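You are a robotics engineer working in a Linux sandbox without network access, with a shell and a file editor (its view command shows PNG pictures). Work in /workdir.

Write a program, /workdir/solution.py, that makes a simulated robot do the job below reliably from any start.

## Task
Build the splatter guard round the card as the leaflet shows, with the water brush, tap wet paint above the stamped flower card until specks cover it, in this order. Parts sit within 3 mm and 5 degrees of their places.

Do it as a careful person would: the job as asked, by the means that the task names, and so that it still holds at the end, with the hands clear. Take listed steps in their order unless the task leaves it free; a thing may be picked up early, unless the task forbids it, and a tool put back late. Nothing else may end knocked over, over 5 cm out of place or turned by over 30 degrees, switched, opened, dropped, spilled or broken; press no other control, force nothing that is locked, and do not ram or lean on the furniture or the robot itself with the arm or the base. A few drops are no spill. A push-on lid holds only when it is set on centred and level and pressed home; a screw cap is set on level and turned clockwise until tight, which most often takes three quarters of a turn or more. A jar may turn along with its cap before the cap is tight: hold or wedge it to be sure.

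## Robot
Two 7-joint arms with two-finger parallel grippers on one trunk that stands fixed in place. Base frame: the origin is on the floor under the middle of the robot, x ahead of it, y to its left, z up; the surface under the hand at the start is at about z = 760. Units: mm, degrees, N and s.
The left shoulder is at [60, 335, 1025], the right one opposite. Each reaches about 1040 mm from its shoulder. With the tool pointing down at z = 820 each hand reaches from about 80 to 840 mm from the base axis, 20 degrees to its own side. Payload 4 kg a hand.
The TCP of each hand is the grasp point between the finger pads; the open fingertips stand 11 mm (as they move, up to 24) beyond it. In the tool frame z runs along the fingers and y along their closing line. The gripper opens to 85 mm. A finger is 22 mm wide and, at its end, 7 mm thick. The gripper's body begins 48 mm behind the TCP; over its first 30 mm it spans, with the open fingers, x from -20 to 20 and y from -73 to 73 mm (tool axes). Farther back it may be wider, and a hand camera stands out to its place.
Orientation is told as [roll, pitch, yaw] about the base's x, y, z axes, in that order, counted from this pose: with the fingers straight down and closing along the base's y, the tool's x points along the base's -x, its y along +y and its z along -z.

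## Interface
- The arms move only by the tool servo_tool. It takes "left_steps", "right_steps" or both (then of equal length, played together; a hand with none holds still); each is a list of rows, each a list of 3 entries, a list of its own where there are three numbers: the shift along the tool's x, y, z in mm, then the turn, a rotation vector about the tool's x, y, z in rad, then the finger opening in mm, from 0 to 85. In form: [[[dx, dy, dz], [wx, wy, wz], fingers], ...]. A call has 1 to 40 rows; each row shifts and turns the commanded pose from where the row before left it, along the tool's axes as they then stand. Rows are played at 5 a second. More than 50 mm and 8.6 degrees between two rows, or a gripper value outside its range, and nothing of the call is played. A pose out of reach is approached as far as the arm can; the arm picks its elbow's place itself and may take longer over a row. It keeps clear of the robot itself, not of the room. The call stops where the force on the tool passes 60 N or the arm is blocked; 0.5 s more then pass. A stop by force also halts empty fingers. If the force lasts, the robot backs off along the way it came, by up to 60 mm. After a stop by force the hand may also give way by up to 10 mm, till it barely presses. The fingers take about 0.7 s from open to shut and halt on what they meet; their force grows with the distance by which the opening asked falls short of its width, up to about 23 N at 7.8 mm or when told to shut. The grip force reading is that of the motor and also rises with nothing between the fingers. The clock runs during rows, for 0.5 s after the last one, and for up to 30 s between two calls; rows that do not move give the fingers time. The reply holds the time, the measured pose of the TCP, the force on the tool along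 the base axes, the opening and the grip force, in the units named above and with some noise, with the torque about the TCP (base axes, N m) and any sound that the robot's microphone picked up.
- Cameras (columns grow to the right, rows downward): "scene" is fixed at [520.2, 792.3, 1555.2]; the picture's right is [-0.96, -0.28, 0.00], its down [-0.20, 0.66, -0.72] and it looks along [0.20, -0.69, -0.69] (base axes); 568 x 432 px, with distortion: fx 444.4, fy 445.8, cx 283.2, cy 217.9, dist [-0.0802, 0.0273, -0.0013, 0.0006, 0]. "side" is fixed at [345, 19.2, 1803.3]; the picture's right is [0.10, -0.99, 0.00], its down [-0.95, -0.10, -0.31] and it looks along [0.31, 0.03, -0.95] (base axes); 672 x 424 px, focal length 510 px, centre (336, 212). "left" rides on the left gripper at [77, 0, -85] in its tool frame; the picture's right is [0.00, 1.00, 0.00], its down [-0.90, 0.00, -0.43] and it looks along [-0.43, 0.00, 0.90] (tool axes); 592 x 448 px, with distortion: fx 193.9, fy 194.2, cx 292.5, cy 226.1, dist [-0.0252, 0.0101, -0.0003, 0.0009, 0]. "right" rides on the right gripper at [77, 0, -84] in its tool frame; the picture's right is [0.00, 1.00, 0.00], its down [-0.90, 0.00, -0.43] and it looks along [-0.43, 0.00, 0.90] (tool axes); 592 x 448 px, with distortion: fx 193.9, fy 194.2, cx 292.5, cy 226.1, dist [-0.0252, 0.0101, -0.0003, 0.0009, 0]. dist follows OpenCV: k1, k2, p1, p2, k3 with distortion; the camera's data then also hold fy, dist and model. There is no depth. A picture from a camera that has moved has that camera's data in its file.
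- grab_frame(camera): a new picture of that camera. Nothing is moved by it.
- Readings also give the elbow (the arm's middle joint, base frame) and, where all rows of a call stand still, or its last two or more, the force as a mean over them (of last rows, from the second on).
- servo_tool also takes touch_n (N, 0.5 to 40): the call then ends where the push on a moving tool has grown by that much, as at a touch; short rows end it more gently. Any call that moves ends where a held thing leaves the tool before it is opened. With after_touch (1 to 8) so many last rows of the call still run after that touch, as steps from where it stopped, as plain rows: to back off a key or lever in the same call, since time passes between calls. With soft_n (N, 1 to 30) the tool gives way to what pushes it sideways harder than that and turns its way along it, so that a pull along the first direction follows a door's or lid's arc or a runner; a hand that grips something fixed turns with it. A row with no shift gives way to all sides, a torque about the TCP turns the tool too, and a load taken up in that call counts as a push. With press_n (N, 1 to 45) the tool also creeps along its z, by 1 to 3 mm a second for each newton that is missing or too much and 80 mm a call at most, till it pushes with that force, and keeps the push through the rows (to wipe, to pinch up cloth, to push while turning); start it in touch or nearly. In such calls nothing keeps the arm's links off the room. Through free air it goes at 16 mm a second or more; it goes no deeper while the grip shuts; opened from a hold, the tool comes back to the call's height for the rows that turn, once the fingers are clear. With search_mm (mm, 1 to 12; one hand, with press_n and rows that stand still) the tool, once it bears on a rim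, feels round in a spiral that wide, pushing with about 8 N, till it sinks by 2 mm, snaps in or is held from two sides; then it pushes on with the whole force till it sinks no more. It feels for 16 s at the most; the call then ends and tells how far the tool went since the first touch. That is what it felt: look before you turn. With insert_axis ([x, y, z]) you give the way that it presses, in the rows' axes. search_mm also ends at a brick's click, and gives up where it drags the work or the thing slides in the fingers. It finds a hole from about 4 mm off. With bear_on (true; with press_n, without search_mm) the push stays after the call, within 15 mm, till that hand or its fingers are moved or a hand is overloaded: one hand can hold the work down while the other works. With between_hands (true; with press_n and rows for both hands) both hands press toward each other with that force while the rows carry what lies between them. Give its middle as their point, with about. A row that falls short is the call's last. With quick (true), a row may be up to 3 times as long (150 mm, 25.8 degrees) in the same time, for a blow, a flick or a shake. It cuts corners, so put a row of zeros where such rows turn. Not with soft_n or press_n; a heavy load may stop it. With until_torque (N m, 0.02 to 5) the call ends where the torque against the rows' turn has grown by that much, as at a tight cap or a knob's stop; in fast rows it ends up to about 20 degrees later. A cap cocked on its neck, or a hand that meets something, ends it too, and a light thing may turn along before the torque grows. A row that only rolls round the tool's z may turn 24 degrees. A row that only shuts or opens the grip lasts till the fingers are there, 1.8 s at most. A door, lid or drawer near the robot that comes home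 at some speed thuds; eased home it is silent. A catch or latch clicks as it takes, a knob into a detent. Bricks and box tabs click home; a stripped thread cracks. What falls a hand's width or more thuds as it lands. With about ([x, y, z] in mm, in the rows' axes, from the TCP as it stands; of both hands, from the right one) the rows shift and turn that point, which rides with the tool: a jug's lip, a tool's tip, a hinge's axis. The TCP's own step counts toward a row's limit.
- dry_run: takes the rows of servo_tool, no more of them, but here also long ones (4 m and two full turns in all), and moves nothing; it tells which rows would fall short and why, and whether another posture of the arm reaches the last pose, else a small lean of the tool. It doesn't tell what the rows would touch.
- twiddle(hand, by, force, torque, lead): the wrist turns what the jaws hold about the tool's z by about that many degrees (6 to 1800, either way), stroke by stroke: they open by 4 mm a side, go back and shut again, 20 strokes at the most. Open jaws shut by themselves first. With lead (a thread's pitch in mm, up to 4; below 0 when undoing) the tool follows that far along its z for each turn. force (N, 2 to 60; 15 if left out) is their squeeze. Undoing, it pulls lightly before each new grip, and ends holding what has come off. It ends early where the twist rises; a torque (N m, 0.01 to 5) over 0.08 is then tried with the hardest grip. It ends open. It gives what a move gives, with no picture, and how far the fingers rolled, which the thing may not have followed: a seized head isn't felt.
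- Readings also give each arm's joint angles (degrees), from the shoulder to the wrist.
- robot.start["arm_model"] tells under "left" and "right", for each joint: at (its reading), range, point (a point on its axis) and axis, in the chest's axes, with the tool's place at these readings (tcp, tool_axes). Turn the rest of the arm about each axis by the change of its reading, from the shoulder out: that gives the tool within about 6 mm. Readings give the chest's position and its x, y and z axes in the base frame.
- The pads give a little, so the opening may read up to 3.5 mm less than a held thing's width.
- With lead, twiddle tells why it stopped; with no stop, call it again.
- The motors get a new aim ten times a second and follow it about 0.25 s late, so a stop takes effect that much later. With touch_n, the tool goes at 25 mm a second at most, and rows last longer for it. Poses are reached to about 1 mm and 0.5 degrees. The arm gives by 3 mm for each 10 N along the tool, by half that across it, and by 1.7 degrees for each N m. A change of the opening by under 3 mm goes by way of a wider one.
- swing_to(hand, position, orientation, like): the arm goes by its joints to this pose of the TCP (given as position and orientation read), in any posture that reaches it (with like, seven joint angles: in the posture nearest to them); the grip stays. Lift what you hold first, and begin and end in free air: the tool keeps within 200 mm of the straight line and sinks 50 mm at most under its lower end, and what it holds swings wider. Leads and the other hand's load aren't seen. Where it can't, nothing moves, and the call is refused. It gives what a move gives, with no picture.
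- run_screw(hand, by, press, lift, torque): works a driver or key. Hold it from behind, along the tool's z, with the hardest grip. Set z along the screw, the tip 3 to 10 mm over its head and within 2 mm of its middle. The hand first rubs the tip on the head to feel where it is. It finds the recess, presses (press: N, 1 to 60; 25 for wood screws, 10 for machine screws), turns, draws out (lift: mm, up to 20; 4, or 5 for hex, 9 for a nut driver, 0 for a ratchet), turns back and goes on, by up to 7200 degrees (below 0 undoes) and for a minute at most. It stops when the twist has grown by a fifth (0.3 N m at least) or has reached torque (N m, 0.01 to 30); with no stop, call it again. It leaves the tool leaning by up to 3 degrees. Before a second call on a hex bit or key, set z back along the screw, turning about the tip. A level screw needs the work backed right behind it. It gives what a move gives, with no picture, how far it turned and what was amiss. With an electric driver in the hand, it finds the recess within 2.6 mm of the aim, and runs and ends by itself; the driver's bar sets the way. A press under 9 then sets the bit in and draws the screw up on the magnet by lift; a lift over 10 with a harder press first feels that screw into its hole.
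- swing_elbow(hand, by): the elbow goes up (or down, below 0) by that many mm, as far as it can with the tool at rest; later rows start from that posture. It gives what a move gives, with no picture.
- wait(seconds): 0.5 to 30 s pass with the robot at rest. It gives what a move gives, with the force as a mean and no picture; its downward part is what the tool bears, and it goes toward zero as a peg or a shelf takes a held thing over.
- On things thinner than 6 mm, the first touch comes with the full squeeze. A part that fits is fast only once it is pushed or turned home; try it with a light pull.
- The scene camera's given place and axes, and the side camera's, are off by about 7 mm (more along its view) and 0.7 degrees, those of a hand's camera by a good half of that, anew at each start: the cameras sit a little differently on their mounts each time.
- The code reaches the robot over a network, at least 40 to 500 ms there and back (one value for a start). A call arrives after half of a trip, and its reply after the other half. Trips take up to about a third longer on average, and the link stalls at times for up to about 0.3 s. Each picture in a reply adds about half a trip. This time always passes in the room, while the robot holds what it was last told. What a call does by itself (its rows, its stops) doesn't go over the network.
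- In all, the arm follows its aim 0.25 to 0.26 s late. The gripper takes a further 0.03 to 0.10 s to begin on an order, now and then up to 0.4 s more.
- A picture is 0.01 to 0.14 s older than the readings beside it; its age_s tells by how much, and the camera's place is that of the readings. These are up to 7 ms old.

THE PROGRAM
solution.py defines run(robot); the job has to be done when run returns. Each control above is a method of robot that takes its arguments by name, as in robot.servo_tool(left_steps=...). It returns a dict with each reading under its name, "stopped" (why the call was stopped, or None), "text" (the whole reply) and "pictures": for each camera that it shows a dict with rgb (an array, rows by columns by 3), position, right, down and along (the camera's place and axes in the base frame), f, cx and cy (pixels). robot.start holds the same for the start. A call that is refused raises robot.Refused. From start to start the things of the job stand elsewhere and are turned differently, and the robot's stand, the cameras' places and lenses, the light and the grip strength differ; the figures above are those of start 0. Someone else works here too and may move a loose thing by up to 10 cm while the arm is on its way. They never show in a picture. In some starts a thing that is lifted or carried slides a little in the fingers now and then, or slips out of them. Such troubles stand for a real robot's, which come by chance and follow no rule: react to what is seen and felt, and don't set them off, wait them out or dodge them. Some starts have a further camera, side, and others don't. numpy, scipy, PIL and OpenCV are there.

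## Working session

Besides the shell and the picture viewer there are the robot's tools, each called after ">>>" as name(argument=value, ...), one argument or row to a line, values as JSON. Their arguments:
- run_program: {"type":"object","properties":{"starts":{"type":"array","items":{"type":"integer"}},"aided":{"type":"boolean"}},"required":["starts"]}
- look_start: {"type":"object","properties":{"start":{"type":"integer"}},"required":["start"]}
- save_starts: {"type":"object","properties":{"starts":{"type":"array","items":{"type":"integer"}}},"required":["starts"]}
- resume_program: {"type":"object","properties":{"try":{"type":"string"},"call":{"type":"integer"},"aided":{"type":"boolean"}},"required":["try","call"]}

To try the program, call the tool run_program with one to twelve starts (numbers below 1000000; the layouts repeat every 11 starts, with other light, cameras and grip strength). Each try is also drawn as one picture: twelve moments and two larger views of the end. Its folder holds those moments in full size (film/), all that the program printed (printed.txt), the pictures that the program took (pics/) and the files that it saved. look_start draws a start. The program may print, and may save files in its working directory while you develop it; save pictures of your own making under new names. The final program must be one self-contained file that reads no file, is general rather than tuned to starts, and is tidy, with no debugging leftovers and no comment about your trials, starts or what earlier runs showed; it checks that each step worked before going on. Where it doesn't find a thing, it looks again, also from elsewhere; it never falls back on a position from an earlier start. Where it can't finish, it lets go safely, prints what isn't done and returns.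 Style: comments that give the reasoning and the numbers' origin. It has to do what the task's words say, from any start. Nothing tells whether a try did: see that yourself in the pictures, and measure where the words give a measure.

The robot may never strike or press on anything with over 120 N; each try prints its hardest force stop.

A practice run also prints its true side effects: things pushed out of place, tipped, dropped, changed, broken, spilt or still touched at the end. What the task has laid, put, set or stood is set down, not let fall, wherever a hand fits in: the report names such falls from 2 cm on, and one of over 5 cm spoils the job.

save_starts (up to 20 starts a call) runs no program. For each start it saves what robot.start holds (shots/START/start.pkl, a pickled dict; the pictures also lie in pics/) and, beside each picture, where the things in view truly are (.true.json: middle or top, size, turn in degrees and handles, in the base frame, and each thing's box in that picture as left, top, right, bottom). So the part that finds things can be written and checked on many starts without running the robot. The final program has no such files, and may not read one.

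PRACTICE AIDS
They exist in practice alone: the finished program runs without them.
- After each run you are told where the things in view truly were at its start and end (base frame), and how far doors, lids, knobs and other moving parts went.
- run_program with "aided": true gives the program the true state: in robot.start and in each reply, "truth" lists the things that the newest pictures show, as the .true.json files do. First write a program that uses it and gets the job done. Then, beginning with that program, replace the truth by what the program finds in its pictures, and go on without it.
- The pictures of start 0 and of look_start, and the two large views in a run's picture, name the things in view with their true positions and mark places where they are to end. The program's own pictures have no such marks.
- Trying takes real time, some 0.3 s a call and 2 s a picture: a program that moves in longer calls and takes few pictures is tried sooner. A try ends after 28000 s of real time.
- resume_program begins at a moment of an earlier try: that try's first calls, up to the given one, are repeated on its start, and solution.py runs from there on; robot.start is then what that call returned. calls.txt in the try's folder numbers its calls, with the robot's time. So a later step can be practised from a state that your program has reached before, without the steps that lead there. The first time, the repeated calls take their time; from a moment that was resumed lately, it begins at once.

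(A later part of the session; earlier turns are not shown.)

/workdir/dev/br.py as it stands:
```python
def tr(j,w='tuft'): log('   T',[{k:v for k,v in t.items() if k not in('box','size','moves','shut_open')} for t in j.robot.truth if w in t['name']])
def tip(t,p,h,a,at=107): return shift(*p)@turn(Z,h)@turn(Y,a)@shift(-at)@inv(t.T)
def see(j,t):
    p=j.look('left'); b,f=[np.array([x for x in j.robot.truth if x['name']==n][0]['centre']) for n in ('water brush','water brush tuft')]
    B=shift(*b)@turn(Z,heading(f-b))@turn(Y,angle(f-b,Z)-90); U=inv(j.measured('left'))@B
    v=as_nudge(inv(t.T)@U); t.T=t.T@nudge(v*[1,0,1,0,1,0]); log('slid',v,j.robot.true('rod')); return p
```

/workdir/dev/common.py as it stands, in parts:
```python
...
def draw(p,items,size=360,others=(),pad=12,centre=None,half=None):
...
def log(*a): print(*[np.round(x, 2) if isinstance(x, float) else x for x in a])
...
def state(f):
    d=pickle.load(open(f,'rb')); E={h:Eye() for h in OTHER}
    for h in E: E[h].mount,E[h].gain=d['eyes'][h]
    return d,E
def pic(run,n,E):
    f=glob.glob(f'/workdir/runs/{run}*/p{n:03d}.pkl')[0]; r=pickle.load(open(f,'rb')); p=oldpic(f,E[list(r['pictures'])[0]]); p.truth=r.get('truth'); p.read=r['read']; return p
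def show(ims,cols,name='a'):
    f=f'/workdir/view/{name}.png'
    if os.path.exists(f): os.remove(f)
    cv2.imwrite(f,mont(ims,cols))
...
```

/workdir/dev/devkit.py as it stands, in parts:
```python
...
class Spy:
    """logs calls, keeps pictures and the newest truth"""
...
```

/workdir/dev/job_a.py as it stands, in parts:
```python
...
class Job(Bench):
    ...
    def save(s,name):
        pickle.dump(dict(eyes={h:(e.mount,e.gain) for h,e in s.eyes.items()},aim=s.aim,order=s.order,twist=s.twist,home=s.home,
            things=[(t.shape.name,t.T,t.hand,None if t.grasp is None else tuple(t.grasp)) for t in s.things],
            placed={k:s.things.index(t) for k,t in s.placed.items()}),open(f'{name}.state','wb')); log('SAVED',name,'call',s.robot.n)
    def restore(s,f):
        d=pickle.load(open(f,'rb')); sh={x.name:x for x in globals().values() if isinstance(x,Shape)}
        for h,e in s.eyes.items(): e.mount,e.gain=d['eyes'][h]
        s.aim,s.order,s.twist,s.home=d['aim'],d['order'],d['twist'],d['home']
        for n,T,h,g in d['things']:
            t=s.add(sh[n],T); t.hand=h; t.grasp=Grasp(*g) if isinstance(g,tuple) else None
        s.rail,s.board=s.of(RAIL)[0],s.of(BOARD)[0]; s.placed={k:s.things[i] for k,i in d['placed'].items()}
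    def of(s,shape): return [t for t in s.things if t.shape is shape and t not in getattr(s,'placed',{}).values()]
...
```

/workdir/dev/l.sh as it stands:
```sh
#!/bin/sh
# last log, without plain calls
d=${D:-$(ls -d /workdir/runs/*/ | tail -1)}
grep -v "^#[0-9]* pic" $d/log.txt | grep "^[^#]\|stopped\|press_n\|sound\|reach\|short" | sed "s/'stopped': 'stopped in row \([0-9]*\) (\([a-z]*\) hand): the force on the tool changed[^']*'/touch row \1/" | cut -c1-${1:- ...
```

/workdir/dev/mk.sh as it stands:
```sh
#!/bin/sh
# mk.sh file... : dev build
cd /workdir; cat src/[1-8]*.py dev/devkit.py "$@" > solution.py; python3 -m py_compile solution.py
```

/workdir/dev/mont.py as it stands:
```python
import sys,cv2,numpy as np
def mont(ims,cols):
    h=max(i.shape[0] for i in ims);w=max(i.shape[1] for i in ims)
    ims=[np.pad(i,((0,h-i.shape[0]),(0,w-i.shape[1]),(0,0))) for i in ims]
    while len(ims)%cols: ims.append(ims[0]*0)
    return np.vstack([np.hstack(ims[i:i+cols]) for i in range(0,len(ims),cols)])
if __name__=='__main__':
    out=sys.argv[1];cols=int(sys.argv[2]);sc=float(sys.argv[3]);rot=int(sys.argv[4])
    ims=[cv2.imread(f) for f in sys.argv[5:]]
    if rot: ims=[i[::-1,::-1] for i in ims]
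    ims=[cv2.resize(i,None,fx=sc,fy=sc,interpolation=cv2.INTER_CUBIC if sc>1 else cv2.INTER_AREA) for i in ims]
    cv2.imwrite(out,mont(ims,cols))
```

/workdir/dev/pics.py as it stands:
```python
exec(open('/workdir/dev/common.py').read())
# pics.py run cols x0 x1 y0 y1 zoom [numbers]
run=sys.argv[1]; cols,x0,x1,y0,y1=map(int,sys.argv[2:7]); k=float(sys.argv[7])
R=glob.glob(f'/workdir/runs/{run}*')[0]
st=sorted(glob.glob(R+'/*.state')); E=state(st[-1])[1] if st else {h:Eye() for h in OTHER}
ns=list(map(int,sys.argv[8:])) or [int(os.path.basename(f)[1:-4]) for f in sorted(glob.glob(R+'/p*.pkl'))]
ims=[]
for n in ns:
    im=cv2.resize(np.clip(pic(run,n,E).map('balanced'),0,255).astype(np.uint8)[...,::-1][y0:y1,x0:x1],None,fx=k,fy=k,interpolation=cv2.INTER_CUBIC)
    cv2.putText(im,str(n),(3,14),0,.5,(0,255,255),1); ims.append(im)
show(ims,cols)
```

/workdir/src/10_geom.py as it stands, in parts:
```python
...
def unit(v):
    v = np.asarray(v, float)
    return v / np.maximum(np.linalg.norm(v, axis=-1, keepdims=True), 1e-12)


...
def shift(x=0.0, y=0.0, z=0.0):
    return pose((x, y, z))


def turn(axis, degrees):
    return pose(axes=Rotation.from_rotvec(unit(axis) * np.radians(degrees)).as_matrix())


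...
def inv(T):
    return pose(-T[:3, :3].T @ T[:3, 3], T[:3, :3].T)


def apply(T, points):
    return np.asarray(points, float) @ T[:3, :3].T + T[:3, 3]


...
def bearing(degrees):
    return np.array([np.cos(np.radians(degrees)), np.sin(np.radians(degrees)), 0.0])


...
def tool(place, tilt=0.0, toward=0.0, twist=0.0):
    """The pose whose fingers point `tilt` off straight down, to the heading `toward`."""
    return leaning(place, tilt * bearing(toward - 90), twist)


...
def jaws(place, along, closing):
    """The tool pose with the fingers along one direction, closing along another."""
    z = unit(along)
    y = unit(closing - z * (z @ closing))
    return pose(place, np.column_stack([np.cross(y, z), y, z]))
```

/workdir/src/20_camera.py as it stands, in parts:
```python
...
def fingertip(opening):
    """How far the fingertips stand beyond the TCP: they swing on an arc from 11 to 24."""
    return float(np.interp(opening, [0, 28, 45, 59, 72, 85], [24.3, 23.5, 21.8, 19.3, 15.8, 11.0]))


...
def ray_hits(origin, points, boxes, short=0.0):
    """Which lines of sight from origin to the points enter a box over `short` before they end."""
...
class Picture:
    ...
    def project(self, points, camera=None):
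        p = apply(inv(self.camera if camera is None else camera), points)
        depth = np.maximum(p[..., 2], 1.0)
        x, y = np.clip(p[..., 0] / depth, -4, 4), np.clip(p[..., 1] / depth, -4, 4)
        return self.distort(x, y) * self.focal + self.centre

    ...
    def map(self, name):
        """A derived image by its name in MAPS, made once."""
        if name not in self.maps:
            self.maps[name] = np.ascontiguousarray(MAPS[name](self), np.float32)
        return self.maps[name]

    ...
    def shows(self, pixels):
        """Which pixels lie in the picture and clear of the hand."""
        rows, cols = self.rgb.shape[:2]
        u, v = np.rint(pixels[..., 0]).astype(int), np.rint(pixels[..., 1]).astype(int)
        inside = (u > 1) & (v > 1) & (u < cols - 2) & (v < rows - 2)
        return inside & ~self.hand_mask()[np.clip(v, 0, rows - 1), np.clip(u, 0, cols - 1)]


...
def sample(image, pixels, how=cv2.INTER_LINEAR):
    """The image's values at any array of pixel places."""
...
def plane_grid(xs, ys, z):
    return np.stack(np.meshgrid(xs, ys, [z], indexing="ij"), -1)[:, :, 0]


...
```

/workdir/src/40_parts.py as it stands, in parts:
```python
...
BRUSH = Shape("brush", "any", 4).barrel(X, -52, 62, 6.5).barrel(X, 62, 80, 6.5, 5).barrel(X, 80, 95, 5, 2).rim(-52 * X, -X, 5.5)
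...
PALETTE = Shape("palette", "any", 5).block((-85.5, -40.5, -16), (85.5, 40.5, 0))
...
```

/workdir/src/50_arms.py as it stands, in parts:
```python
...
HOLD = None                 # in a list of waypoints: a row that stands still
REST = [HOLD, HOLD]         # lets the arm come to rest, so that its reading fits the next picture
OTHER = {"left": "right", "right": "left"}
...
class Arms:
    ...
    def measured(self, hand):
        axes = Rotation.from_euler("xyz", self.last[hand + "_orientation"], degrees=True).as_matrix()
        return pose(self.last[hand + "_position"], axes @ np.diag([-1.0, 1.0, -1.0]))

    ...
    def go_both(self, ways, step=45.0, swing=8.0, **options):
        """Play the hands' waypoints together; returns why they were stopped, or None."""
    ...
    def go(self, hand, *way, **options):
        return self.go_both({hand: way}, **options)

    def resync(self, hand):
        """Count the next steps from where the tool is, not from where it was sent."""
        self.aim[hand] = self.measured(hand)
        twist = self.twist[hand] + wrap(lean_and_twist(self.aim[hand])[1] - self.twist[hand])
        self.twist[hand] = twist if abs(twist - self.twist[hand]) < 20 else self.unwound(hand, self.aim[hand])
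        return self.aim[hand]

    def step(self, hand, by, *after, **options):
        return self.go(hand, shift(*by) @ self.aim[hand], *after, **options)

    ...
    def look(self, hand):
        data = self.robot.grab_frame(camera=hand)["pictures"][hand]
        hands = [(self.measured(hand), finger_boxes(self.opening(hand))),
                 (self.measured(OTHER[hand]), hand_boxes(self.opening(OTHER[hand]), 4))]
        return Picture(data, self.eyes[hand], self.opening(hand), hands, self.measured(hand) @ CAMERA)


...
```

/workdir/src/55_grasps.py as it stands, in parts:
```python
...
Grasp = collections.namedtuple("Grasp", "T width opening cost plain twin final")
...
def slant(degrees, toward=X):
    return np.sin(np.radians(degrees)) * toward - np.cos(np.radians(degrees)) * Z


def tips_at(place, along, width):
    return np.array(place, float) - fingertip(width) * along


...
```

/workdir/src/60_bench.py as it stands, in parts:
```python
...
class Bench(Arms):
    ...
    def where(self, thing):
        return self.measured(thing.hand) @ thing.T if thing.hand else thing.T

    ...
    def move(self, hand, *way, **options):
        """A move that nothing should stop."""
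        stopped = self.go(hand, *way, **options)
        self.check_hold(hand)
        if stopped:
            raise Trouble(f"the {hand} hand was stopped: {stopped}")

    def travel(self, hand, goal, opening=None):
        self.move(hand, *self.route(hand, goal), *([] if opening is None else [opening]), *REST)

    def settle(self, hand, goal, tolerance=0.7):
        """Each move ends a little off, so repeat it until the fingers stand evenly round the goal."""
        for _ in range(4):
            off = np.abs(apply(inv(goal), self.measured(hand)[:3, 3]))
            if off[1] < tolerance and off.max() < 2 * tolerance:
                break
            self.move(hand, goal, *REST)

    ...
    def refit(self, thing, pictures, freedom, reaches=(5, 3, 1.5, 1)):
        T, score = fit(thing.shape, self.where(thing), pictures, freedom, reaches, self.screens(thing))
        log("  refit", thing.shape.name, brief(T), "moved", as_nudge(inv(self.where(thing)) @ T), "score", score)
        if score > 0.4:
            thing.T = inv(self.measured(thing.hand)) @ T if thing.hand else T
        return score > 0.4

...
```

View /workdir/view/a.png

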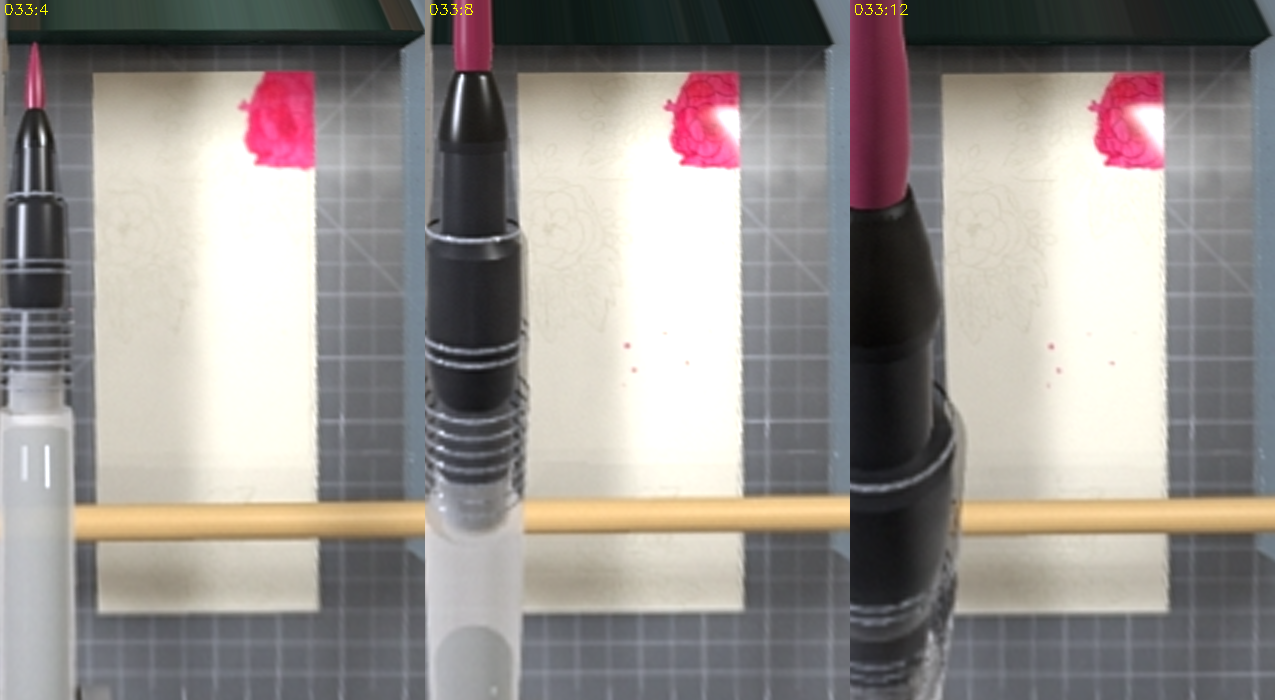

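```bash
cd /workdir; cat >> dev/br.py <<'E'
def specks(p,rod=(695,278)):
    g=plane_grid(np.arange(637,850,.5),np.arange(235,320,.5),763.4)
    b=sample(p.map('balanced'),p.project(g),cv2.INTER_CUBIC); l=cv2.GaussianBlur(np.log(np.maximum(b,1)+6),(0,0),1.0)
    k=np.ones((13,13),np.uint8); hat=cv2.morphologyEx(l,cv2.MORPH_BLACKHAT,k)
    pink=l[...,0]-l[...,1]; big=cv2.dilate(cv2.morphologyEx((pink>np.median(pink)+.12).astype(np.uint8),cv2.MORPH_OPEN,np.ones((11,11),np.uint8)),np.ones((21,21),np.uint8))
    sc=hat[...,1]-.9*hat[...,0]
    m=(sc>.035)&(sc==cv2.dilate(sc,np.ones((5,5),np.uint8)))&(big==0)
    return np.c_[g[m][:,:2]-rod,sc[m]*100]
OLD=[np.zeros((0,3))]
def news(p):
    s=specks(p); new=[q for q in s if not len(OLD[0]) or np.linalg.norm(OLD[0][:,:2]-q[:2],axis=1).min()>1.5]
    OLD[0]=np.vstack([OLD[0],*new]) if new else OLD[0]
    log('  specks',len(s),'new',[tuple(int(round(v)) for v in q) for q in new],'tuft',np.median(p.map('balanced')[22:36,289:295].reshape(-1,3),0).round())
def knock(t,rod,up,x=75,h=0,a=0,roll=0,y=0):
    return shift(*rod)@shift(0,y,11.5/np.cos(np.radians(a))+up)@turn(Z,h)@turn(Y,a)@turn(X,roll)@shift(-x)@inv(t.T)
E
python3 - <<'E'
exec(open('/workdir/dev/common.py').read()); exec(open('/workdir/dev/br.py').read())
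d,E=state('/workdir/runs/022_start0/c.state')
for n in (4,8,12): news(pic('033',n,E))
E
cat > dev/main_a.py <<'E'
def run(robot):
    j=Job(Spy(robot)); j.restore('/workdir/runs/029_start0/a.state'); j.resync('left')
    t=j.of(BRUSH)[0]; rod=np.array([695,278,822.7])
    view=tool((680,345,920),0,0,0)
    for over in (22,26,30,34,38,38):
        at=lambda up: knock(t,rod,up,75,roll=-65)
        j.move('left',at(148-over),*REST)
        j.move('left',at(-over),at(148-over),*REST,step=149.9,quick=True); j.move('left',view,*REST); log('over',over); news(see(j,t))
    j.go('left',HOLD); j.save('b')
E
dev/mk.sh dev/job_a.py dev/br.py dev/main_a.py
```

```text
  specks 0 new [] tuft [152.  69.  94.]
  specks 8 new [(25, 42, 4), (30, 42, 5), (37, -2, 10), (40, -22, 6), (47, 1, 16), (50, 42, 4), (52, -14, 5), (56, 42, 5)] tuft [29. 29. 27.]
  specks 8 new [(-56, 42, 7), (-52, 42, 8), (3, 42, 8), (12, 42, 5), (21, 42, 5)] tuft [82. 29. 46.]
```

>>> resume_program(
  try="029_start0",
  call=219,
  aided=true,
)

```text
start 0: the program ran to its end; ended at 402 s after 25 calls; force stops 0; side effects: none; picture: runs/034_start0/film.png
truly, at the start (base frame, mm): grooved post middle [617.0, -103.0, 812.0], turned -90.0 degrees; long guard panel middle [691.0, 15.0, 805.0], turned 0.0 degrees; grooved post middle [618.0, -248.0, 801.0], turned -38.0 degrees; long guard panel middle [691.0, -23.0, 805.0], turned 0.0 degrees; short guard panel middle [687.0, -61.0, 798.0], turned 0.0 degrees; wooden guard brace middle [687.0, -150.0, 774.0], turned 0.0 degrees; wooden tapping rod middle [687.0, -186.0, 786.0], turned -90.0 degrees; water brush middle [710.0, 116.0, 770.0], turned 90.0 degrees; stamped flower card middle [743.0, 278.0, 763.0], its own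 corners [[635.0, 322.0, 763.0], [636.0, 233.0, 763.0], [852.0, 235.0, 763.0], [851.0, 323.0, 763.0]], 100% lying open; water brush head middle [640.0, 116.0, 770.0], turned 90.0 degrees; small project board middle [687.0, -85.0, 773.0], turned -90.0 degrees; cutting mat middle [801.0, 350.0, 761.0], turned -90.0 degrees; sponge middle [845.0, -325.0, 776.0]
truly, at the end (base frame, mm): grooved post middle [876.0, 359.0, 808.0], turned -1.0 degrees; long guard panel middle [764.0, 365.0, 799.0], turned -4.0 degrees; grooved post middle [876.0, 198.0, 808.0], turned -2.0 degrees; long guard panel middle [767.0, 204.0, 799.0], turned -3.0 degrees; short guard panel middle [876.0, 279.0, 806.0], turned -90.0 degrees; wooden guard brace middle [876.0, 279.0, 842.0], turned -90.0 degrees; wooden tapping rod middle [696.0, 291.0, 823.0], turned -179.0 degrees; water brush middle [691.0, 346.0, 912.0], turned -33.0 degrees; stamped flower card middle [743.0, 278.0, 763.0], its own corners [[635.0, 321.0, 763.0], [636.0, 233.0, 763.0], [852.0, 235.0, 763.0], [851.0, 323.0, 763.0]], 100% lying open; water brush head middle [742.0, 346.0, 960.0], turned -33.0 degrees; water brush tuft middle [765.0, 346.0, 981.0], turned to 0.1 degrees (shut 0.0, open 65.0); cutting mat middle [801.0, 350.0, 761.0], turned -90.0 degrees; porcelain palette middle [721.0, 536.0, 771.0], turned -56.0 degrees; green guard rail middle [876.0, 279.0, 770.0], turned -90.0 degrees; splatter guard leaflet middle [984.0, 360.0, 902.0], turned -90.0 degrees; brush cover middle [956.0, 94.0, 771.0], turned 20.0 degrees
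truly, parts that move: water brush tuft turns from 0 (shut) to 65 (open) degrees: 0.1 at the start, -0.2 to 0.2 on the way, 0.1 at the end
```

```bash
cd /workdir; dev/l.sh 400; grep quick runs/034*/log.txt
```

```text
over 22
slid [ 0.7  -0.22  1.23  0.3  -1.13  0.16] [([695.0, 278.0, 823.0], -179.0, 90, [810.0, 836.0], None)]
  specks 0 new [] tuft [146.  69.  95.]
over 26
slid [ -1.57  -0.18   5.16  -0.02 -19.72  -0.61] [([697.0, 289.0, 823.0], -180.0, 90, [811.0, 835.0], None)]
  specks 5 new [(8, -6, 6), (14, -15, 4), (20, 12, 20), (36, -16, 11), (44, -10, 4)] tuft [44. 44. 45.]
over 30
slid [  0.18   0.04   4.05   0.11 -22.45   0.17] [([696.0, 291.0, 823.0], -179.0, 90, [813.0, 833.0], None)]
  specks 14 new [(-58, 42, 9), (-44, 42, 8), (-35, 38, 4), (-2, 42, 14), (2, 42, 12), (9, 40, 6), (11, 41, 7), (20, -6, 17), (23, -11, 4), (26, -10, 4), (28, 22, 4)] tuft [15.  1.  2.]
#13 t388.9  L12 [653.1, 324.4, 932.5] F[0.6, -0.6, -1.0] w13.3 q[-10, 71, -23, 14, 2, 118, 10]  {'left hand out of reach, approached as far as the arm can': 'row 5 (row 5: joint 6 at its end (1 is at the shoulder); short by 9.0 mm and 8.0 degrees)'} 
#14 t389.8  L9 [651.4, 323.4, 927.7] F[1.7, 0.1, -0.3] w13.3 q[-11, 71, -24, 16, 1, 117, 11] {'quick': 1.0} {'left hand out of reach, approached as far as the arm can': 'row 1 (row 1: joint 6 at its end (1 is at the shoulder); short by 16.0 mm and 6.0 degrees)'} 
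over 34
slid [ 0.16 -0.49 -0.08 -0.01  0.2   0.28] [([696.0, 291.0, 823.0], -179.0, 90, [813.0, 833.0], None)]
  specks 18 new [(-58, 38, 8), (-43, 38, 4), (-10, 42, 11), (-1, 38, 4), (7, 40, 9), (18, 42, 9), (37, 42, 4), (44, 42, 7), (47, 42, 8)] tuft [15.  2.  3.]
#17 t393.8  L12 [649.7, 319.9, 934.4] F[0.8, 1.0, 0.3] w13.3 q[-13, 71, -37, 16, 11, 117, 8]  {'left hand out of reach, approached as far as the arm can': 'row 5 (row 5: joint 6 at its end (1 is at the shoulder); short by 4.0 mm and 5.0 degrees)'} 
#18 t394.8  L9 [647.7, 318.6, 931.1] F[0.0, 0.4, -0.1] w13.3 q[-12, 71, -28, 16, 3, 118, 11] {'quick': 1.0} {'left hand out of reach, approached as far as the arm can': 'row 1 (row 1: joint 6 at its end (1 is at the shoulder); short by 17.0 mm and 6.0 degrees)'} 
over 38
slid [-0.55  0.05 -0.1   0.83  0.2   0.01] [([696.0, 291.0, 823.0], -179.0, 90, [813.0, 833.0], None)]
  specks 21 new [(-53, 38, 5), (-49, 42, 5), (-47, 40, 4), (-38, 38, 5), (-14, 40, 7), (-12, 38, 12), (-7, 42, 11), (2, 37, 6), (13, 38, 4), (18, 40, 10), (20, 42, 8)] tuft [17.  3.  4.]
#21 t398.6  L12 [652.8, 321.9, 930.8] F[0.3, -0.2, 0.1] w13.3 q[-11, 71, -26, 14, 3, 118, 10]  {'left hand out of reach, approached as far as the arm can': 'row 5 (row 5: joint 6 at its end (1 is at the shoulder); short by 8.0 mm and 7.0 degrees)'} 
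#22 t399.4  L9 [651.4, 321.6, 926.3] F[0.5, 0.0, 0.0] w13.3 q[-11, 72, -26, 13, 3, 119, 10] {'quick': 1.0} {'left hand out of reach, approached as far as the arm can': 'row 1 (row 1: joint 6 at its end (1 is at the shoulder); short by 18.0 mm and 6.0 degrees)'} 
over 38
slid [-0.1   0.25  0.2  -0.21  0.1   0.06] [([696.0, 291.0, 823.0], -179.0, 90, [813.0, 833.0], None)]
  specks 13 new [(-44, 40, 4), (4, 42, 11), (14, 42, 8)] tuft [15.  3.  4.]
SAVED b call 25
#2 t368.6  L4 [606.1, 295.2, 969.3] F[-0.1, -0.2, -0.7] w13.3 {'quick': 1.0}  
#6 t376.0  L4 [605.0, 287.6, 957.5] F[-0.1, -0.7, -2.1] w13.3 {'quick': 1.0}  
#10 t383.5  L4 [600.8, 301.2, 963.8] F[-0.7, 0.5, 0.5] w13.3 {'quick': 1.0}  
#14 t389.8  L9 [651.4, 323.4, 927.7] F[1.7, 0.1, -0.3] w13.3 q[-11, 71, -24, 16, 1, 117, 11] {'quick': 1.0} {'left hand out of reach, approached as far as the arm can': 'row 1 (row 1: joint 6 at its end (1 is at the shoulder); short by 16.0 mm and 6.0 degrees)'} 
#18 t394.8  L9 [647.7, 318.6, 931.1] F[0.0, 0.4, -0.1] w13.3 q[-12, 71, -28, 16, 3, 118, 11] {'quick': 1.0} {'left hand out of reach, approached as far as the arm can': 'row 1 (row 1: joint 6 at its end (1 is at the shoulder); short by 17.0 mm and 6.0 degrees)'} 
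#22 t399.4  L9 [651.4, 321.6, 926.3] F[0.5, 0.0, 0.0] w13.3 q[-11, 72, -26, 13, 3, 119, 10] {'quick': 1.0} {'left hand out of reach, approached as far as the arm can': 'row 1 (row 1: joint 6 at its end (1 is at the shoulder); short by 18.0 mm and 6.0 degrees)'} 
```

```bash
cd /workdir; sed -i 's/np.arange(637,850,.5),np.arange(235,320,.5)/np.arange(639,848,.5),np.arange(238,318,.5)/' dev/br.py
cat > dev/main_a.py <<'E'
def run(robot):
    j=Job(Spy(robot)); j.restore('/workdir/runs/029_start0/a.state'); j.resync('left')
    t=j.of(BRUSH)[0]; rod=np.array([695,278,822.7])
    view=tool((680,350,920),0,0,0)
    c=np.array([740,278,880.])
    def fin(up):
        T=tool((0,0,0),55,65,30); return shift(*(c+(6.5+up)*Z-apply(T,[0,0,fingertip(0)-4])+8*Z))@T
    j.move('left',view,*REST); j.move('right',0); j.travel('right',shift(y=-60)@fin(80)); j.save('a')
    for S,over in ((100,15),(100,22),(148,25)):
        j.move('left',tip(t,c,0,0,70),*REST); j.move('right',fin(S-over),*REST)
        j.move('right',fin(-over),fin(S-over),*REST,step=149.9,quick=True); j.move('right',shift(y=-60)@fin(80)); j.move('left',view,*REST); log('over',over); news(see(j,t))
    j.go('left',HOLD); j.save('b')
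E
dev/mk.sh dev/job_a.py dev/br.py dev/main_a.py
```

```text
(no output)
```

>>> resume_program(
  try="029_start0",
  call=219,
  aided=true,
)

```text
start 0: the program crashed; ended at 388 s after 15 calls; force stops 0; side effects: none; picture: runs/035_start0/film.png
truly, at the start (base frame, mm): grooved post middle [617.0, -103.0, 812.0], turned -90.0 degrees; long guard panel middle [691.0, 15.0, 805.0], turned 0.0 degrees; grooved post middle [618.0, -248.0, 801.0], turned -38.0 degrees; long guard panel middle [691.0, -23.0, 805.0], turned 0.0 degrees; short guard panel middle [687.0, -61.0, 798.0], turned 0.0 degrees; wooden guard brace middle [687.0, -150.0, 774.0], turned 0.0 degrees; wooden tapping rod middle [687.0, -186.0, 786.0], turned -90.0 degrees; water brush middle [710.0, 116.0, 770.0], turned 90.0 degrees; stamped flower card middle [743.0, 278.0, 763.0], its own corners [[635.0, 322.0, 763.0], [636.0, 233.0, 763.0], [852.0, 235.0, 763.0], [851.0, 323.0, 763.0]], 100% lying open; water brush head middle [640.0, 116.0, 770.0], turned 90.0 degrees; small project board middle [687.0, -85.0, 773.0], turned -90.0 degrees; cutting mat middle [801.0, 350.0, 761.0], turned -90.0 degrees; sponge middle [845.0, -325.0, 776.0]
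truly, at the end (base frame, mm): grooved post middle [876.0, 359.0, 808.0], turned 0.0 degrees; long guard panel middle [763.0, 359.0, 799.0], turned 0.0 degrees; grooved post middle [877.0, 198.0, 808.0], turned 0.0 degrees; long guard panel middle [765.0, 197.0, 799.0], turned 1.0 degrees; short guard panel middle [876.0, 278.0, 806.0], turned -90.0 degrees; wooden guard brace middle [876.0, 278.0, 842.0], turned -90.0 degrees; wooden tapping rod middle [695.0, 278.0, 823.0], turned -179.0 degrees; water brush middle [696.0, 349.0, 895.0], turned -107.0 degrees; stamped flower card middle [743.0, 278.0, 763.0], its own corners [[635.0, 321.0, 763.0], [636.0, 233.0, 763.0], [852.0, 235.0, 763.0], [851.0, 323.0, 763.0]], 100% lying open; water brush head middle [733.0, 349.0, 836.0], turned -107.0 degrees; cutting mat middle [801.0, 350.0, 761.0], turned -90.0 degrees; porcelain palette middle [721.0, 536.0, 771.0], turned -56.0 degrees; green guard rail middle [876.0, 279.0, 770.0], turned -90.0 degrees; splatter guard leaflet middle [984.0, 360.0, 902.0], turned -90.0 degrees; brush cover middle [956.0, 94.0, 771.0], turned 20.0 degrees; rinse jar middle [900.0, -50.0, 801.0], turned -90.0 degrees
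truly, parts that move: water brush tuft turns from 0 (shut) to 65 (open) degrees: 0.1 at the start, 0 to 0.2 on the way, 0.1 at the end
Traceback (most recent call last):
  File "solution.py", line 1258, in run
    j.move('right',fin(-over),fin(S-over),*REST,step=149.9,quick=True); j.move('right',shift(y=-60)@fin(80)); j.move('left',view,*REST); log('over',over); news(see(j,t))
                                                                                                                                                                ~~~^^^^^
  File "solution.py", line 1230, in see
    p=j.look('left'); b,f=[np.array([x for x in j.robot.truth if x['name']==n][0]['centre']) for n in ('water brush','water brush tuft')]
                                    ~~~~~~~~~~~~~~~~~~~~~~~~~~~~~~~~~~~~~~~~~~^^^
IndexError: list index out of range
```

```bash
cd /workdir; dev/l.sh 300; grep -B1 quick runs/035*/log.txt
```

```text
SAVED a call 3
over 15
slid [-0.64  0.29 -3.3  -0.12 23.89  0.08] [([695.0, 278.0, 823.0], -179.0, 90, [810.0, 836.0], None)]
  specks 4 new [(68, 2, 10), (70, -20, 9), (82, -11, 4), (152, 38, 4)] tuft [73. 72. 74.]
over 22
#5 t374.2  R4 [732.1, 258.3, 987.8] F[-3.8, -7.2, -2.6] w0.0   
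#6 t376.1  R4 [727.8, 255.9, 987.8] F[-2.2, -4.5, -4.7] w0.0 {'quick': 1.0}  
--
#11 t383.4  R4 [730.3, 260.5, 984.7] F[-0.2, 0.6, -0.1] w0.0   
#12 t384.8  R4 [730.7, 266.4, 975.9] F[-0.7, 0.4, -3.4] w0.0 {'quick': 1.0}  
```

```bash
cd /workdir; cat >> dev/br.py <<'E'
def see(j,t,hand='left'):
    p=j.look(hand); g=lambda n:[np.array(x['centre']) for x in j.robot.truth if x['name']==n]
    b,f=g('water brush'),g('water brush tuft') or g('water brush head')
    if b and f:
        L=inv(j.measured('left')); b,f=apply(L,b[0]),apply(L,f[0]); d=unit(f-b)
        log('  in hand: at pads z',b[2]-d[2]*b[0]/d[0],'grip x',-b[0]/d[0],'angle',np.degrees(np.arcsin(d[2])))
    return p
def bell(t,p,u,h=-50,a=70,at=67):
    B=shift(*p)@turn(Z,h+180)@turn(Y,a)@shift(-107); L=B@inv(t.T); s=L[:3,2]
    R=jaws(apply(B,[at,0,0]),np.cos(.26)*bearing(h+90)+np.sin(.26)*B[:3,0],s)@shift(z=4)
    return {'left':shift(*(u*s))@L,'right':shift(*(-u*s))@R}
def ring(j,t,p,n,S=48,**k):
    c=bell(t,p,0,**k); out=shift(z=20)@c['right']@shift(z=-130)
    j.go_both({'left':[shift(z=20)@c['left'],c['left']],'right':[out]})
    j.go('right',c['right'],*REST)
    ways={h:[bell(t,p,S/2,**k)[h],HOLD] for h in OTHER}
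    for i in range(n):
        for h in OTHER: ways[h]+=[bell(t,p,S/2*(-1)**(i+1),**k)[h],HOLD]
    for h in OTHER: ways[h]+=[c[h],*REST]
    j.go_both(ways,step=49.9); see(j,t,'right')
    j.go('right',out); j.go('left',tool((715,278,915),0,0,0),*REST); log('ring',p-[695,278,763],n,S); news(j.look('left'))
def dip(j,t,n=4):
    pal=j.of(PALETTE)[0]
    def dab(x,y,z):
        p=apply(pal.T,[x,y,0]); p[2]=z; return tip(t,p,190,55)
    j.travel('left',dab(-11,27,790))
    j.move('left',10,10,0,0,*REST); j.look('left')
    j.move('left',*[dab(-11+d,27,768.5) for d in (-2,2)*n],dab(-11,27,790),*REST,step=10); j.look('left')
    j.move('left',dab(-11,27,870))
E
cat > dev/main_a.py <<'E'
def run(robot):
    j=Job(Spy(robot)); j.restore('/workdir/runs/021_start0/i.state'); j.resync('left')
    t=j.of(BRUSH)[0]
    P=jaws(tips_at((-20,0,-5),slant(0),13),slant(0),Y)
    P=min([P,P@turn(Z,180)],key=lambda P:(P[:3,0]@X))
    g=Grasp(P,13,35,0,P,np.eye(4),True)
    j.travel('left',t.T@P@shift(z=-55),35); j.refit(t,[j.look('left')],(3,3,.3,.2,.2,3))
    T=t.T@P; j.move('left',T,*REST,step=12); j.settle('left',T)
    j.move('left',10,10,*REST)
    t.T=inv(P); t.hand='left'; t.grasp=g
    j.step('left',(0,0,110),*REST,step=20); see(j,t)
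    j.travel('left',tool((700,450,950),30,10,10)); j.move('right',85)
    j.travel('right',shift(z=20)@bell(t,np.array([740,278,840]),0)['right']@shift(z=-130)); j.save('a')
    dip(j,t); j.save('b')
    for x in (740,800,680): ring(j,t,np.array([x,278,840.]),4)
    j.go('left',HOLD); j.save('c')
E
dev/mk.sh dev/job_a.py dev/br.py dev/main_a.py
```

```text
(no output)
```

>>> resume_program(
  try="021_start0",
  call=177,
  aided=true,
)

```text
start 0: the program ran to its end; ended at 383 s after 38 calls; force stops 0; side effects: none; picture: runs/036_start0/film.png
truly, at the start (base frame, mm): grooved post middle [617.0, -103.0, 812.0], turned -90.0 degrees; long guard panel middle [691.0, 15.0, 805.0], turned 0.0 degrees; grooved post middle [618.0, -248.0, 801.0], turned -38.0 degrees; long guard panel middle [691.0, -23.0, 805.0], turned 0.0 degrees; short guard panel middle [687.0, -61.0, 798.0], turned 0.0 degrees; wooden guard brace middle [687.0, -150.0, 774.0], turned 0.0 degrees; wooden tapping rod middle [687.0, -186.0, 786.0], turned -90.0 degrees; water brush middle [710.0, 116.0, 770.0], turned 90.0 degrees; stamped flower card middle [743.0, 278.0, 763.0], its own corners [[635.0, 322.0, 763.0], [636.0, 233.0, 763.0], [852.0, 235.0, 763.0], [851.0, 323.0, 763.0]], 100% lying open; water brush head middle [640.0, 116.0, 770.0], turned 90.0 degrees; small project board middle [687.0, -85.0, 773.0], turned -90.0 degrees; cutting mat middle [801.0, 350.0, 761.0], turned -90.0 degrees; sponge middle [845.0, -325.0, 776.0]
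truly, at the end (base frame, mm): grooved post middle [876.0, 358.0, 808.0], turned 0.0 degrees; long guard panel middle [763.0, 359.0, 799.0], turned 0.0 degrees; grooved post middle [877.0, 198.0, 808.0], turned 1.0 degrees; long guard panel middle [768.0, 196.0, 799.0], turned 2.0 degrees; short guard panel middle [877.0, 278.0, 806.0], turned -90.0 degrees; wooden guard brace middle [877.0, 279.0, 842.0], turned -89.0 degrees; wooden tapping rod middle [696.0, 277.0, 823.0], turned -179.0 degrees; water brush middle [694.0, 279.0, 898.0], turned 90.0 degrees; stamped flower card middle [743.0, 278.0, 763.0], its own corners [[635.0, 321.0, 763.0], [636.0, 233.0, 763.0], [852.0, 235.0, 763.0], [851.0, 323.0, 763.0]], 100% lying open; water brush head middle [624.0, 279.0, 900.0], turned 90.0 degrees; water brush tuft middle [593.0, 279.0, 901.0], turned to 0.0 degrees (shut 0.0, open 65.0); cutting mat middle [801.0, 350.0, 761.0], turned -90.0 degrees; green guard rail middle [877.0, 279.0, 770.0], turned -90.0 degrees; splatter guard leaflet middle [984.0, 360.0, 902.0], turned -90.0 degrees; porcelain palette middle [720.0, 535.0, 771.0], turned -55.0 degrees; small project board middle [687.0, -84.0, 773.0], turned -90.0 degrees
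truly, parts that move: white lamp head turns from 0 (shut) to 35 (open) degrees: -0 at the start, -0 to -0 on the way, -0 at the end; water brush tuft turns from 0 (shut) to 65 (open) degrees: 0 at the start, 0 to 0 on the way, 0 at the end
```

```bash
cd /workdir; dev/l.sh 500; python3 dev/pics.py 036 5 0 592 0 448 .5
```

```text
  refit brush [709.9 115.3 769.6] rpy[  0.    0.1 180. ] moved [-0.05  0.68  0.    0.    0.01 -0.21] score 0.95
  in hand: at pads z 18.2 grip x -19.73 angle -0.1
SAVED a call 10
SAVED b call 16
  in hand: at pads z 17.72 grip x -19.98 angle -6.19
ring [45.  0. 77.] 4 48
  specks 12 new [(-56, -24, 4), (-56, 2, 14), (-56, 10, 8), (-54, -6, 13), (-53, 7, 5), (-52, 10, 6), (-52, -10, 14), (-52, -4, 4), (-40, -2, 8), (-40, 3, 7), (-40, -6, 9), (-38, -9, 8)] tuft [77. 81. 79.]
  in hand: at pads z 17.45 grip x -20.23 angle -6.29
ring [105.   0.  77.] 4 48
  specks 12 new [(-56, -18, 4), (-56, -14, 4), (-56, 8, 4), (-52, 12, 6), (-40, 0, 9), (-40, 4, 10)] tuft [79. 83. 81.]
  in hand: at pads z 17.33 grip x -21.24 angle -0.81
ring [-15.   0.  77.] 4 48
  specks 6 new [(-56, -10, 8), (-47, -1, 11), (-46, 3, 9), (-45, -7, 8), (-44, 12, 4)] tuft [80. 84. 81.]
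SAVED c call 38
```

View /workdir/view/a.png

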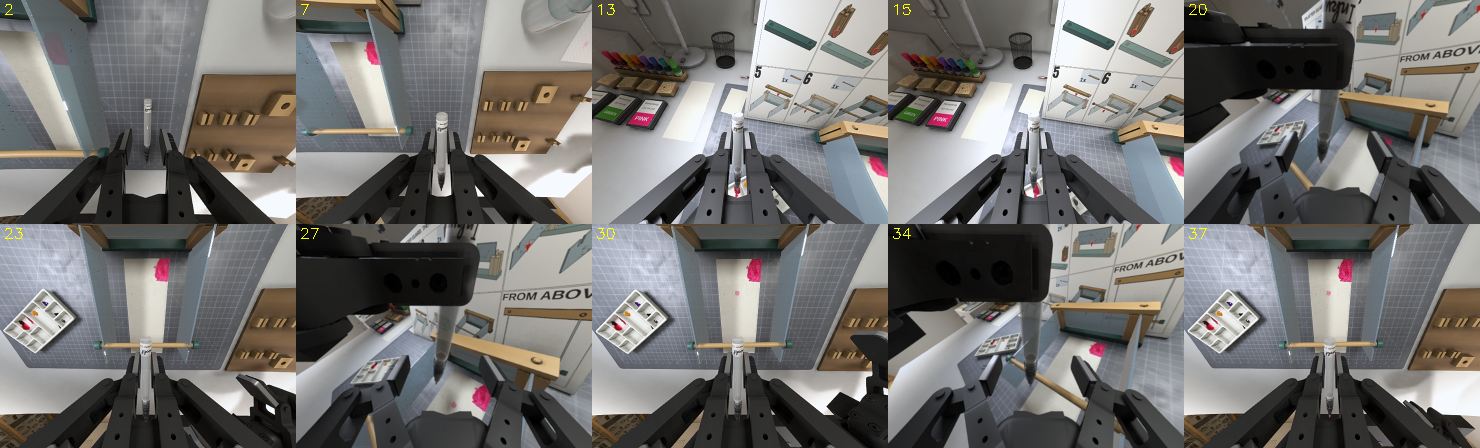

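```bash
cd /workdir; cat > /tmp/v.py <<'E'
exec(open('/workdir/dev/common.py').read())
d,E=state('runs/036_start0/c.state')
ims=[]
for n in (7,13,15,20,27,34,30):
    p=pic('036',n,E); f=[t for t in p.truth if 'tuft' in t['name']]; print(n,f and (f[0]['centre'],f[0]['pivot']),p.read['left_finger_force'])
    c=f[0]['centre'] if f and n!=30 else [790,278,763]
    ims.append(draw(p,[],360,centre=c,half=36) if False else cv2.resize(cv2.getRectSubPix(np.clip(p.map('balanced'),0,255).astype(np.uint8)[...,::-1].copy(),(72,72),tuple(map(float,p.project(np.array(c,float))))),None,fx=4.5,fy=4.5,interpolation=cv2.INTER_CUBIC))
show(ims,4)
E
python3 /tmp/v.py; grep -v pic runs/036_start0/log.txt | grep "^#" | cut -c1-220 | tail -22
```

```text
7 [] 7.5
13 [] 20.8
15 [] 21.8
20 [] 20.9
27 [] 21.0
34 [] 21.0
30 [] 20.5
#9 t327.1  R1 [477.7, -430.8, 999.6] F[-0.6, 0.2, 0.3] w85.2   
#10 t331.1  R17 [658.7, 179.3, 932.0] F[-0.6, 0.3, 0.7] w84.7 q[13, 62, -41, 97, 0, -45, 16]   
#11 t333.9  L6 [792.0, 567.8, 904.7] F[0.3, 0.3, 0.7] w13.0   
#12 t335.9  L6 [792.5, 567.9, 904.9] F[-0.6, 0.2, -0.4] w13.0   
#14 t339.7  L15 [791.3, 572.0, 904.4] F[0.4, 0.6, -1.2] w13.0 q[-2, 51, 35, 92, -123, 32, 113]   
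#16 t340.9  L2 [790.7, 574.8, 986.9] F[-0.3, 0.3, -0.7] w13.0   
#17 t343.9  L12 [754.6, 261.3, 964.2] F[0.3, -0.2, -0.5] w13.0 q[-11, 49, 11, 89, -97, 66, 134] R12 [660.7, 179.8, 930.5] F[-0.4, -0.3, -0.3] w84.7 q[13, 62, -41, 97, 0, -45, 16]   
#18 t345.7  R6 [751.7, 270.2, 877.8] F[-1.0, -0.4, 0.2] w84.7   
#19 t348.9  L13 [752.9, 256.9, 966.0] F[-0.3, 1.2, -0.4] w13.0 q[-10, 48, 11, 90, -98, 66, 134] R13 [749.1, 268.8, 879.0] F[-0.3, -0.8, -0.4] w84.7 q[22, 75, -38, 65, 2, -29, 16]   
#21 t350.6  R4 [663.3, 181.4, 926.9] F[-0.4, 0.4, 0.1] w84.7   
#22 t354.1  L13 [714.3, 278.5, 913.0] F[0.2, 0.7, 0.0] w13.0 q[19, 59, 48, 44, -40, 88, 12]   
#24 t357.2  L12 [819.1, 259.0, 964.1] F[-0.2, -0.2, -0.2] w13.0 q[-10, 55, 9, 74, -94, 64, 124] R12 [722.5, 182.8, 927.5] F[0.7, -0.2, -0.2] w84.7 q[12, 66, -41, 85, 5, -35, 14]   
#25 t359.0  R6 [813.0, 269.1, 877.3] F[0.1, -0.5, 0.3] w84.7   
#26 t362.2  L13 [819.1, 256.6, 964.1] F[0.0, 0.4, 0.5] w13.0 q[-10, 55, 9, 74, -94, 63, 124] R13 [810.1, 270.7, 876.6] F[-0.2, 0.3, 0.3] w84.7 q[22, 81, -41, 49, 8, -17, 14]   
#28 t364.6  R4 [724.0, 185.1, 928.0] F[0.2, -1.1, -0.4] w84.7   
#29 t367.8  L13 [715.4, 279.9, 913.5] F[-1.0, 0.5, -0.9] w13.0 q[19, 59, 48, 44, -40, 88, 12]   
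#31 t371.1  L12 [695.6, 261.9, 967.3] F[-0.6, 0.6, -0.3] w12.9 q[-13, 44, 10, 101, -97, 68, 141] R12 [601.2, 182.0, 926.8] F[0.2, -0.7, -0.3] w84.7 q[16, 60, -41, 106, -4, -54, 16]   
#32 t373.7  R6 [692.4, 272.5, 875.6] F[-1.2, -0.1, -0.3] w84.7   
#33 t376.9  L13 [694.7, 260.9, 968.8] F[0.5, 0.0, 0.0] w13.3 q[-13, 44, 9, 101, -97, 67, 141] R13 [692.8, 273.0, 875.1] F[-1.1, -0.4, -0.2] w84.7 q[24, 73, -38, 76, -2, -38, 18]   
#35 t378.4  R4 [603.2, 182.4, 925.6] F[-0.1, -0.1, -0.1] w84.7   
#36 t381.8  L13 [715.1, 279.1, 915.7] F[-0.1, -0.6, 0.1] w13.0 q[20, 60, 55, 44, -45, 90, 14]   
#38 t382.7  L1 [715.0, 279.2, 915.5] F[0.0, 0.4, -0.9] w13.0   
```

View /workdir/view/a.png

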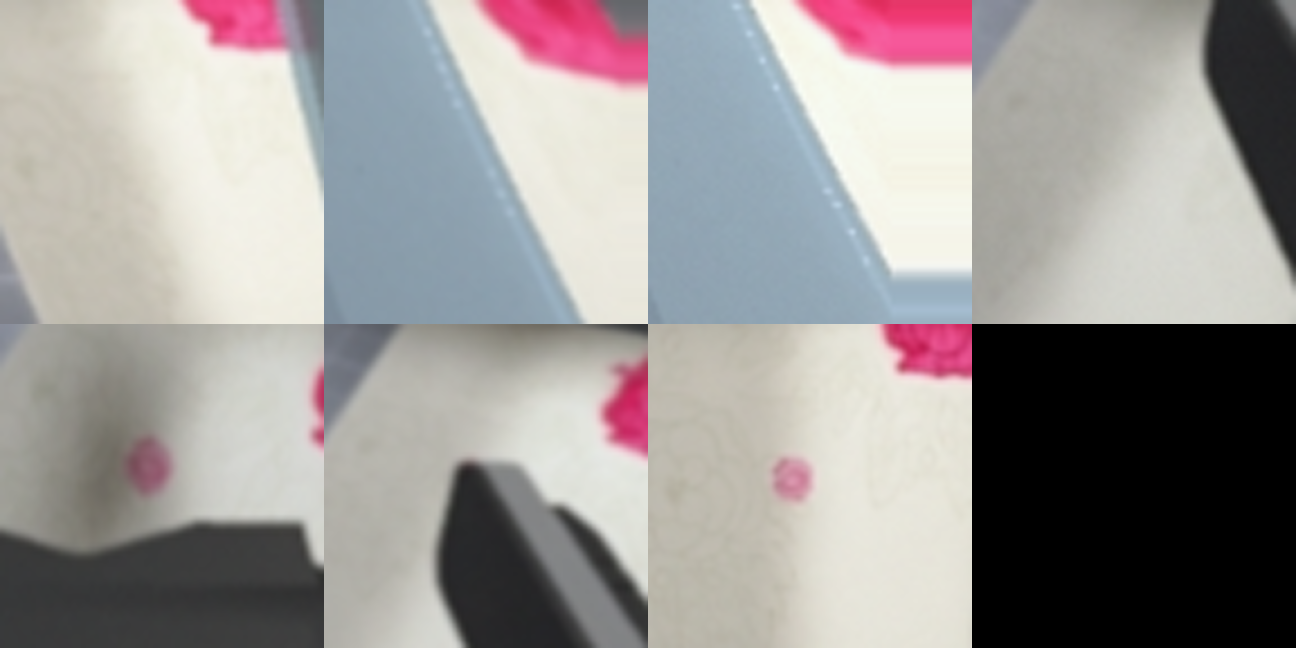

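```bash
cd /workdir; cat >> dev/br.py <<'E'
def specks(p,rod=(695,278)):
    g=plane_grid(np.arange(639,848,.5),np.arange(238,318,.5),763.4); at=p.project(g)
    b=sample(p.map('balanced'),at,cv2.INTER_CUBIC); l=cv2.GaussianBlur(np.log(np.maximum(b,1)+6),(0,0),1.0)
    k=np.ones((13,13),np.uint8); hat=cv2.morphologyEx(l,cv2.MORPH_BLACKHAT,k)
    pink=l[...,0]-l[...,1]; blot=cv2.morphologyEx(((pink>np.median(pink)+.12)&(l[...,2]>l[...,1]-.1)).astype(np.uint8),cv2.MORPH_OPEN,np.ones((9,9),np.uint8))
    n,lab,st,cen=cv2.connectedComponentsWithStats(blot); log('  blots',[(int(639+c[1]/2-rod[0]),int(238+c[0]/2-rod[1]),int(np.sqrt(a/np.pi))) for c,a in zip(cen[1:],st[1:,4]) if a<1500])
    hid=~p.shows(at)|ray_hits(p.place,g.reshape(-1,3),np.array([[[689,170,817],[701,390,829.]]])).reshape(blot.shape)|ray_hits(apply(inv(p.hands[0][0]),p.place),apply(inv(p.hands[0][0]),g.reshape(-1,3)),np.array([[[-140,-7,10],[35,7,26.]]])).reshape(blot.shape)
    big=cv2.dilate(blot,np.ones((21,21),np.uint8))|cv2.dilate(hid.astype(np.uint8),np.ones((9,9),np.uint8))
    sc=hat[...,1]-.9*hat[...,0]
    m=(sc>.035)&(sc==cv2.dilate(sc,np.ones((5,5),np.uint8)))&(big==0)
    return np.c_[g[m][:,:2]-rod,sc[m]*100]
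def tuftcol(j,t,p):
    q=p.project(apply(j.where(t),[[98,0,0],[100,0,0]])); u,v=q.mean(0).round().astype(int); b=p.map('balanced')[v-14:v+15,u-20:u+21]
    cv2.imwrite(f'tuft{j.robot.n:03d}.png',np.clip(b,0,255).astype(np.uint8)[...,::-1])
    b=b.reshape(-1,3); r=np.log((b[:,0]+6)/(b[:,1]+6)); log('  tuft',b[np.argsort(-r)[:8]].mean(0).round())
def ring(j,t,p,n,S=(75,75),**k):
    c=bell(t,p,0,**k); out=shift(z=20)@c['right']@shift(z=-130)
    j.go_both({'left':[shift(z=20)@c['left'],c['left']],'right':[out]})
    j.go('right',c['right'],*REST)
    ways={h:[bell(t,p,s/2*(-1)**i*(.6 if i in (0,n) else 1),**k)[h] for i in range(n+1)]+[c[h],*REST] for h,s in zip(OTHER,S)}
    j.go_both(ways,step=149.9,quick=True)
    j.go('right',c['right']@shift(z=-70),*REST); tuftcol(j,t,see(j,t,'right'))
    j.go('right',out); j.go('left',tool((660,278,925),10,0,0),*REST); log('ring',p-[695,278,763],n,S); news(j.look('left'))
E
sed -i "s/,'tuft',np.median(p.map('balanced')\[22:36,289:295\].reshape(-1,3),0).round())/)/" dev/br.py
cat > dev/main_a.py <<'E'
def run(robot):
    j=Job(Spy(robot)); j.restore('/workdir/runs/036_start0/b.state'); j.resync('left')
    t=j.of(BRUSH)[0]
    for x,n,S in ((750,2,75),(750,2,75),(790,5,75),(720,5,90),(760,9,90)): ring(j,t,np.array([x,278,860.]),n,(S,S))
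    j.go('left',HOLD); j.save('c')
E
dev/mk.sh dev/job_a.py dev/br.py dev/main_a.py
```

```text
(no output)
```

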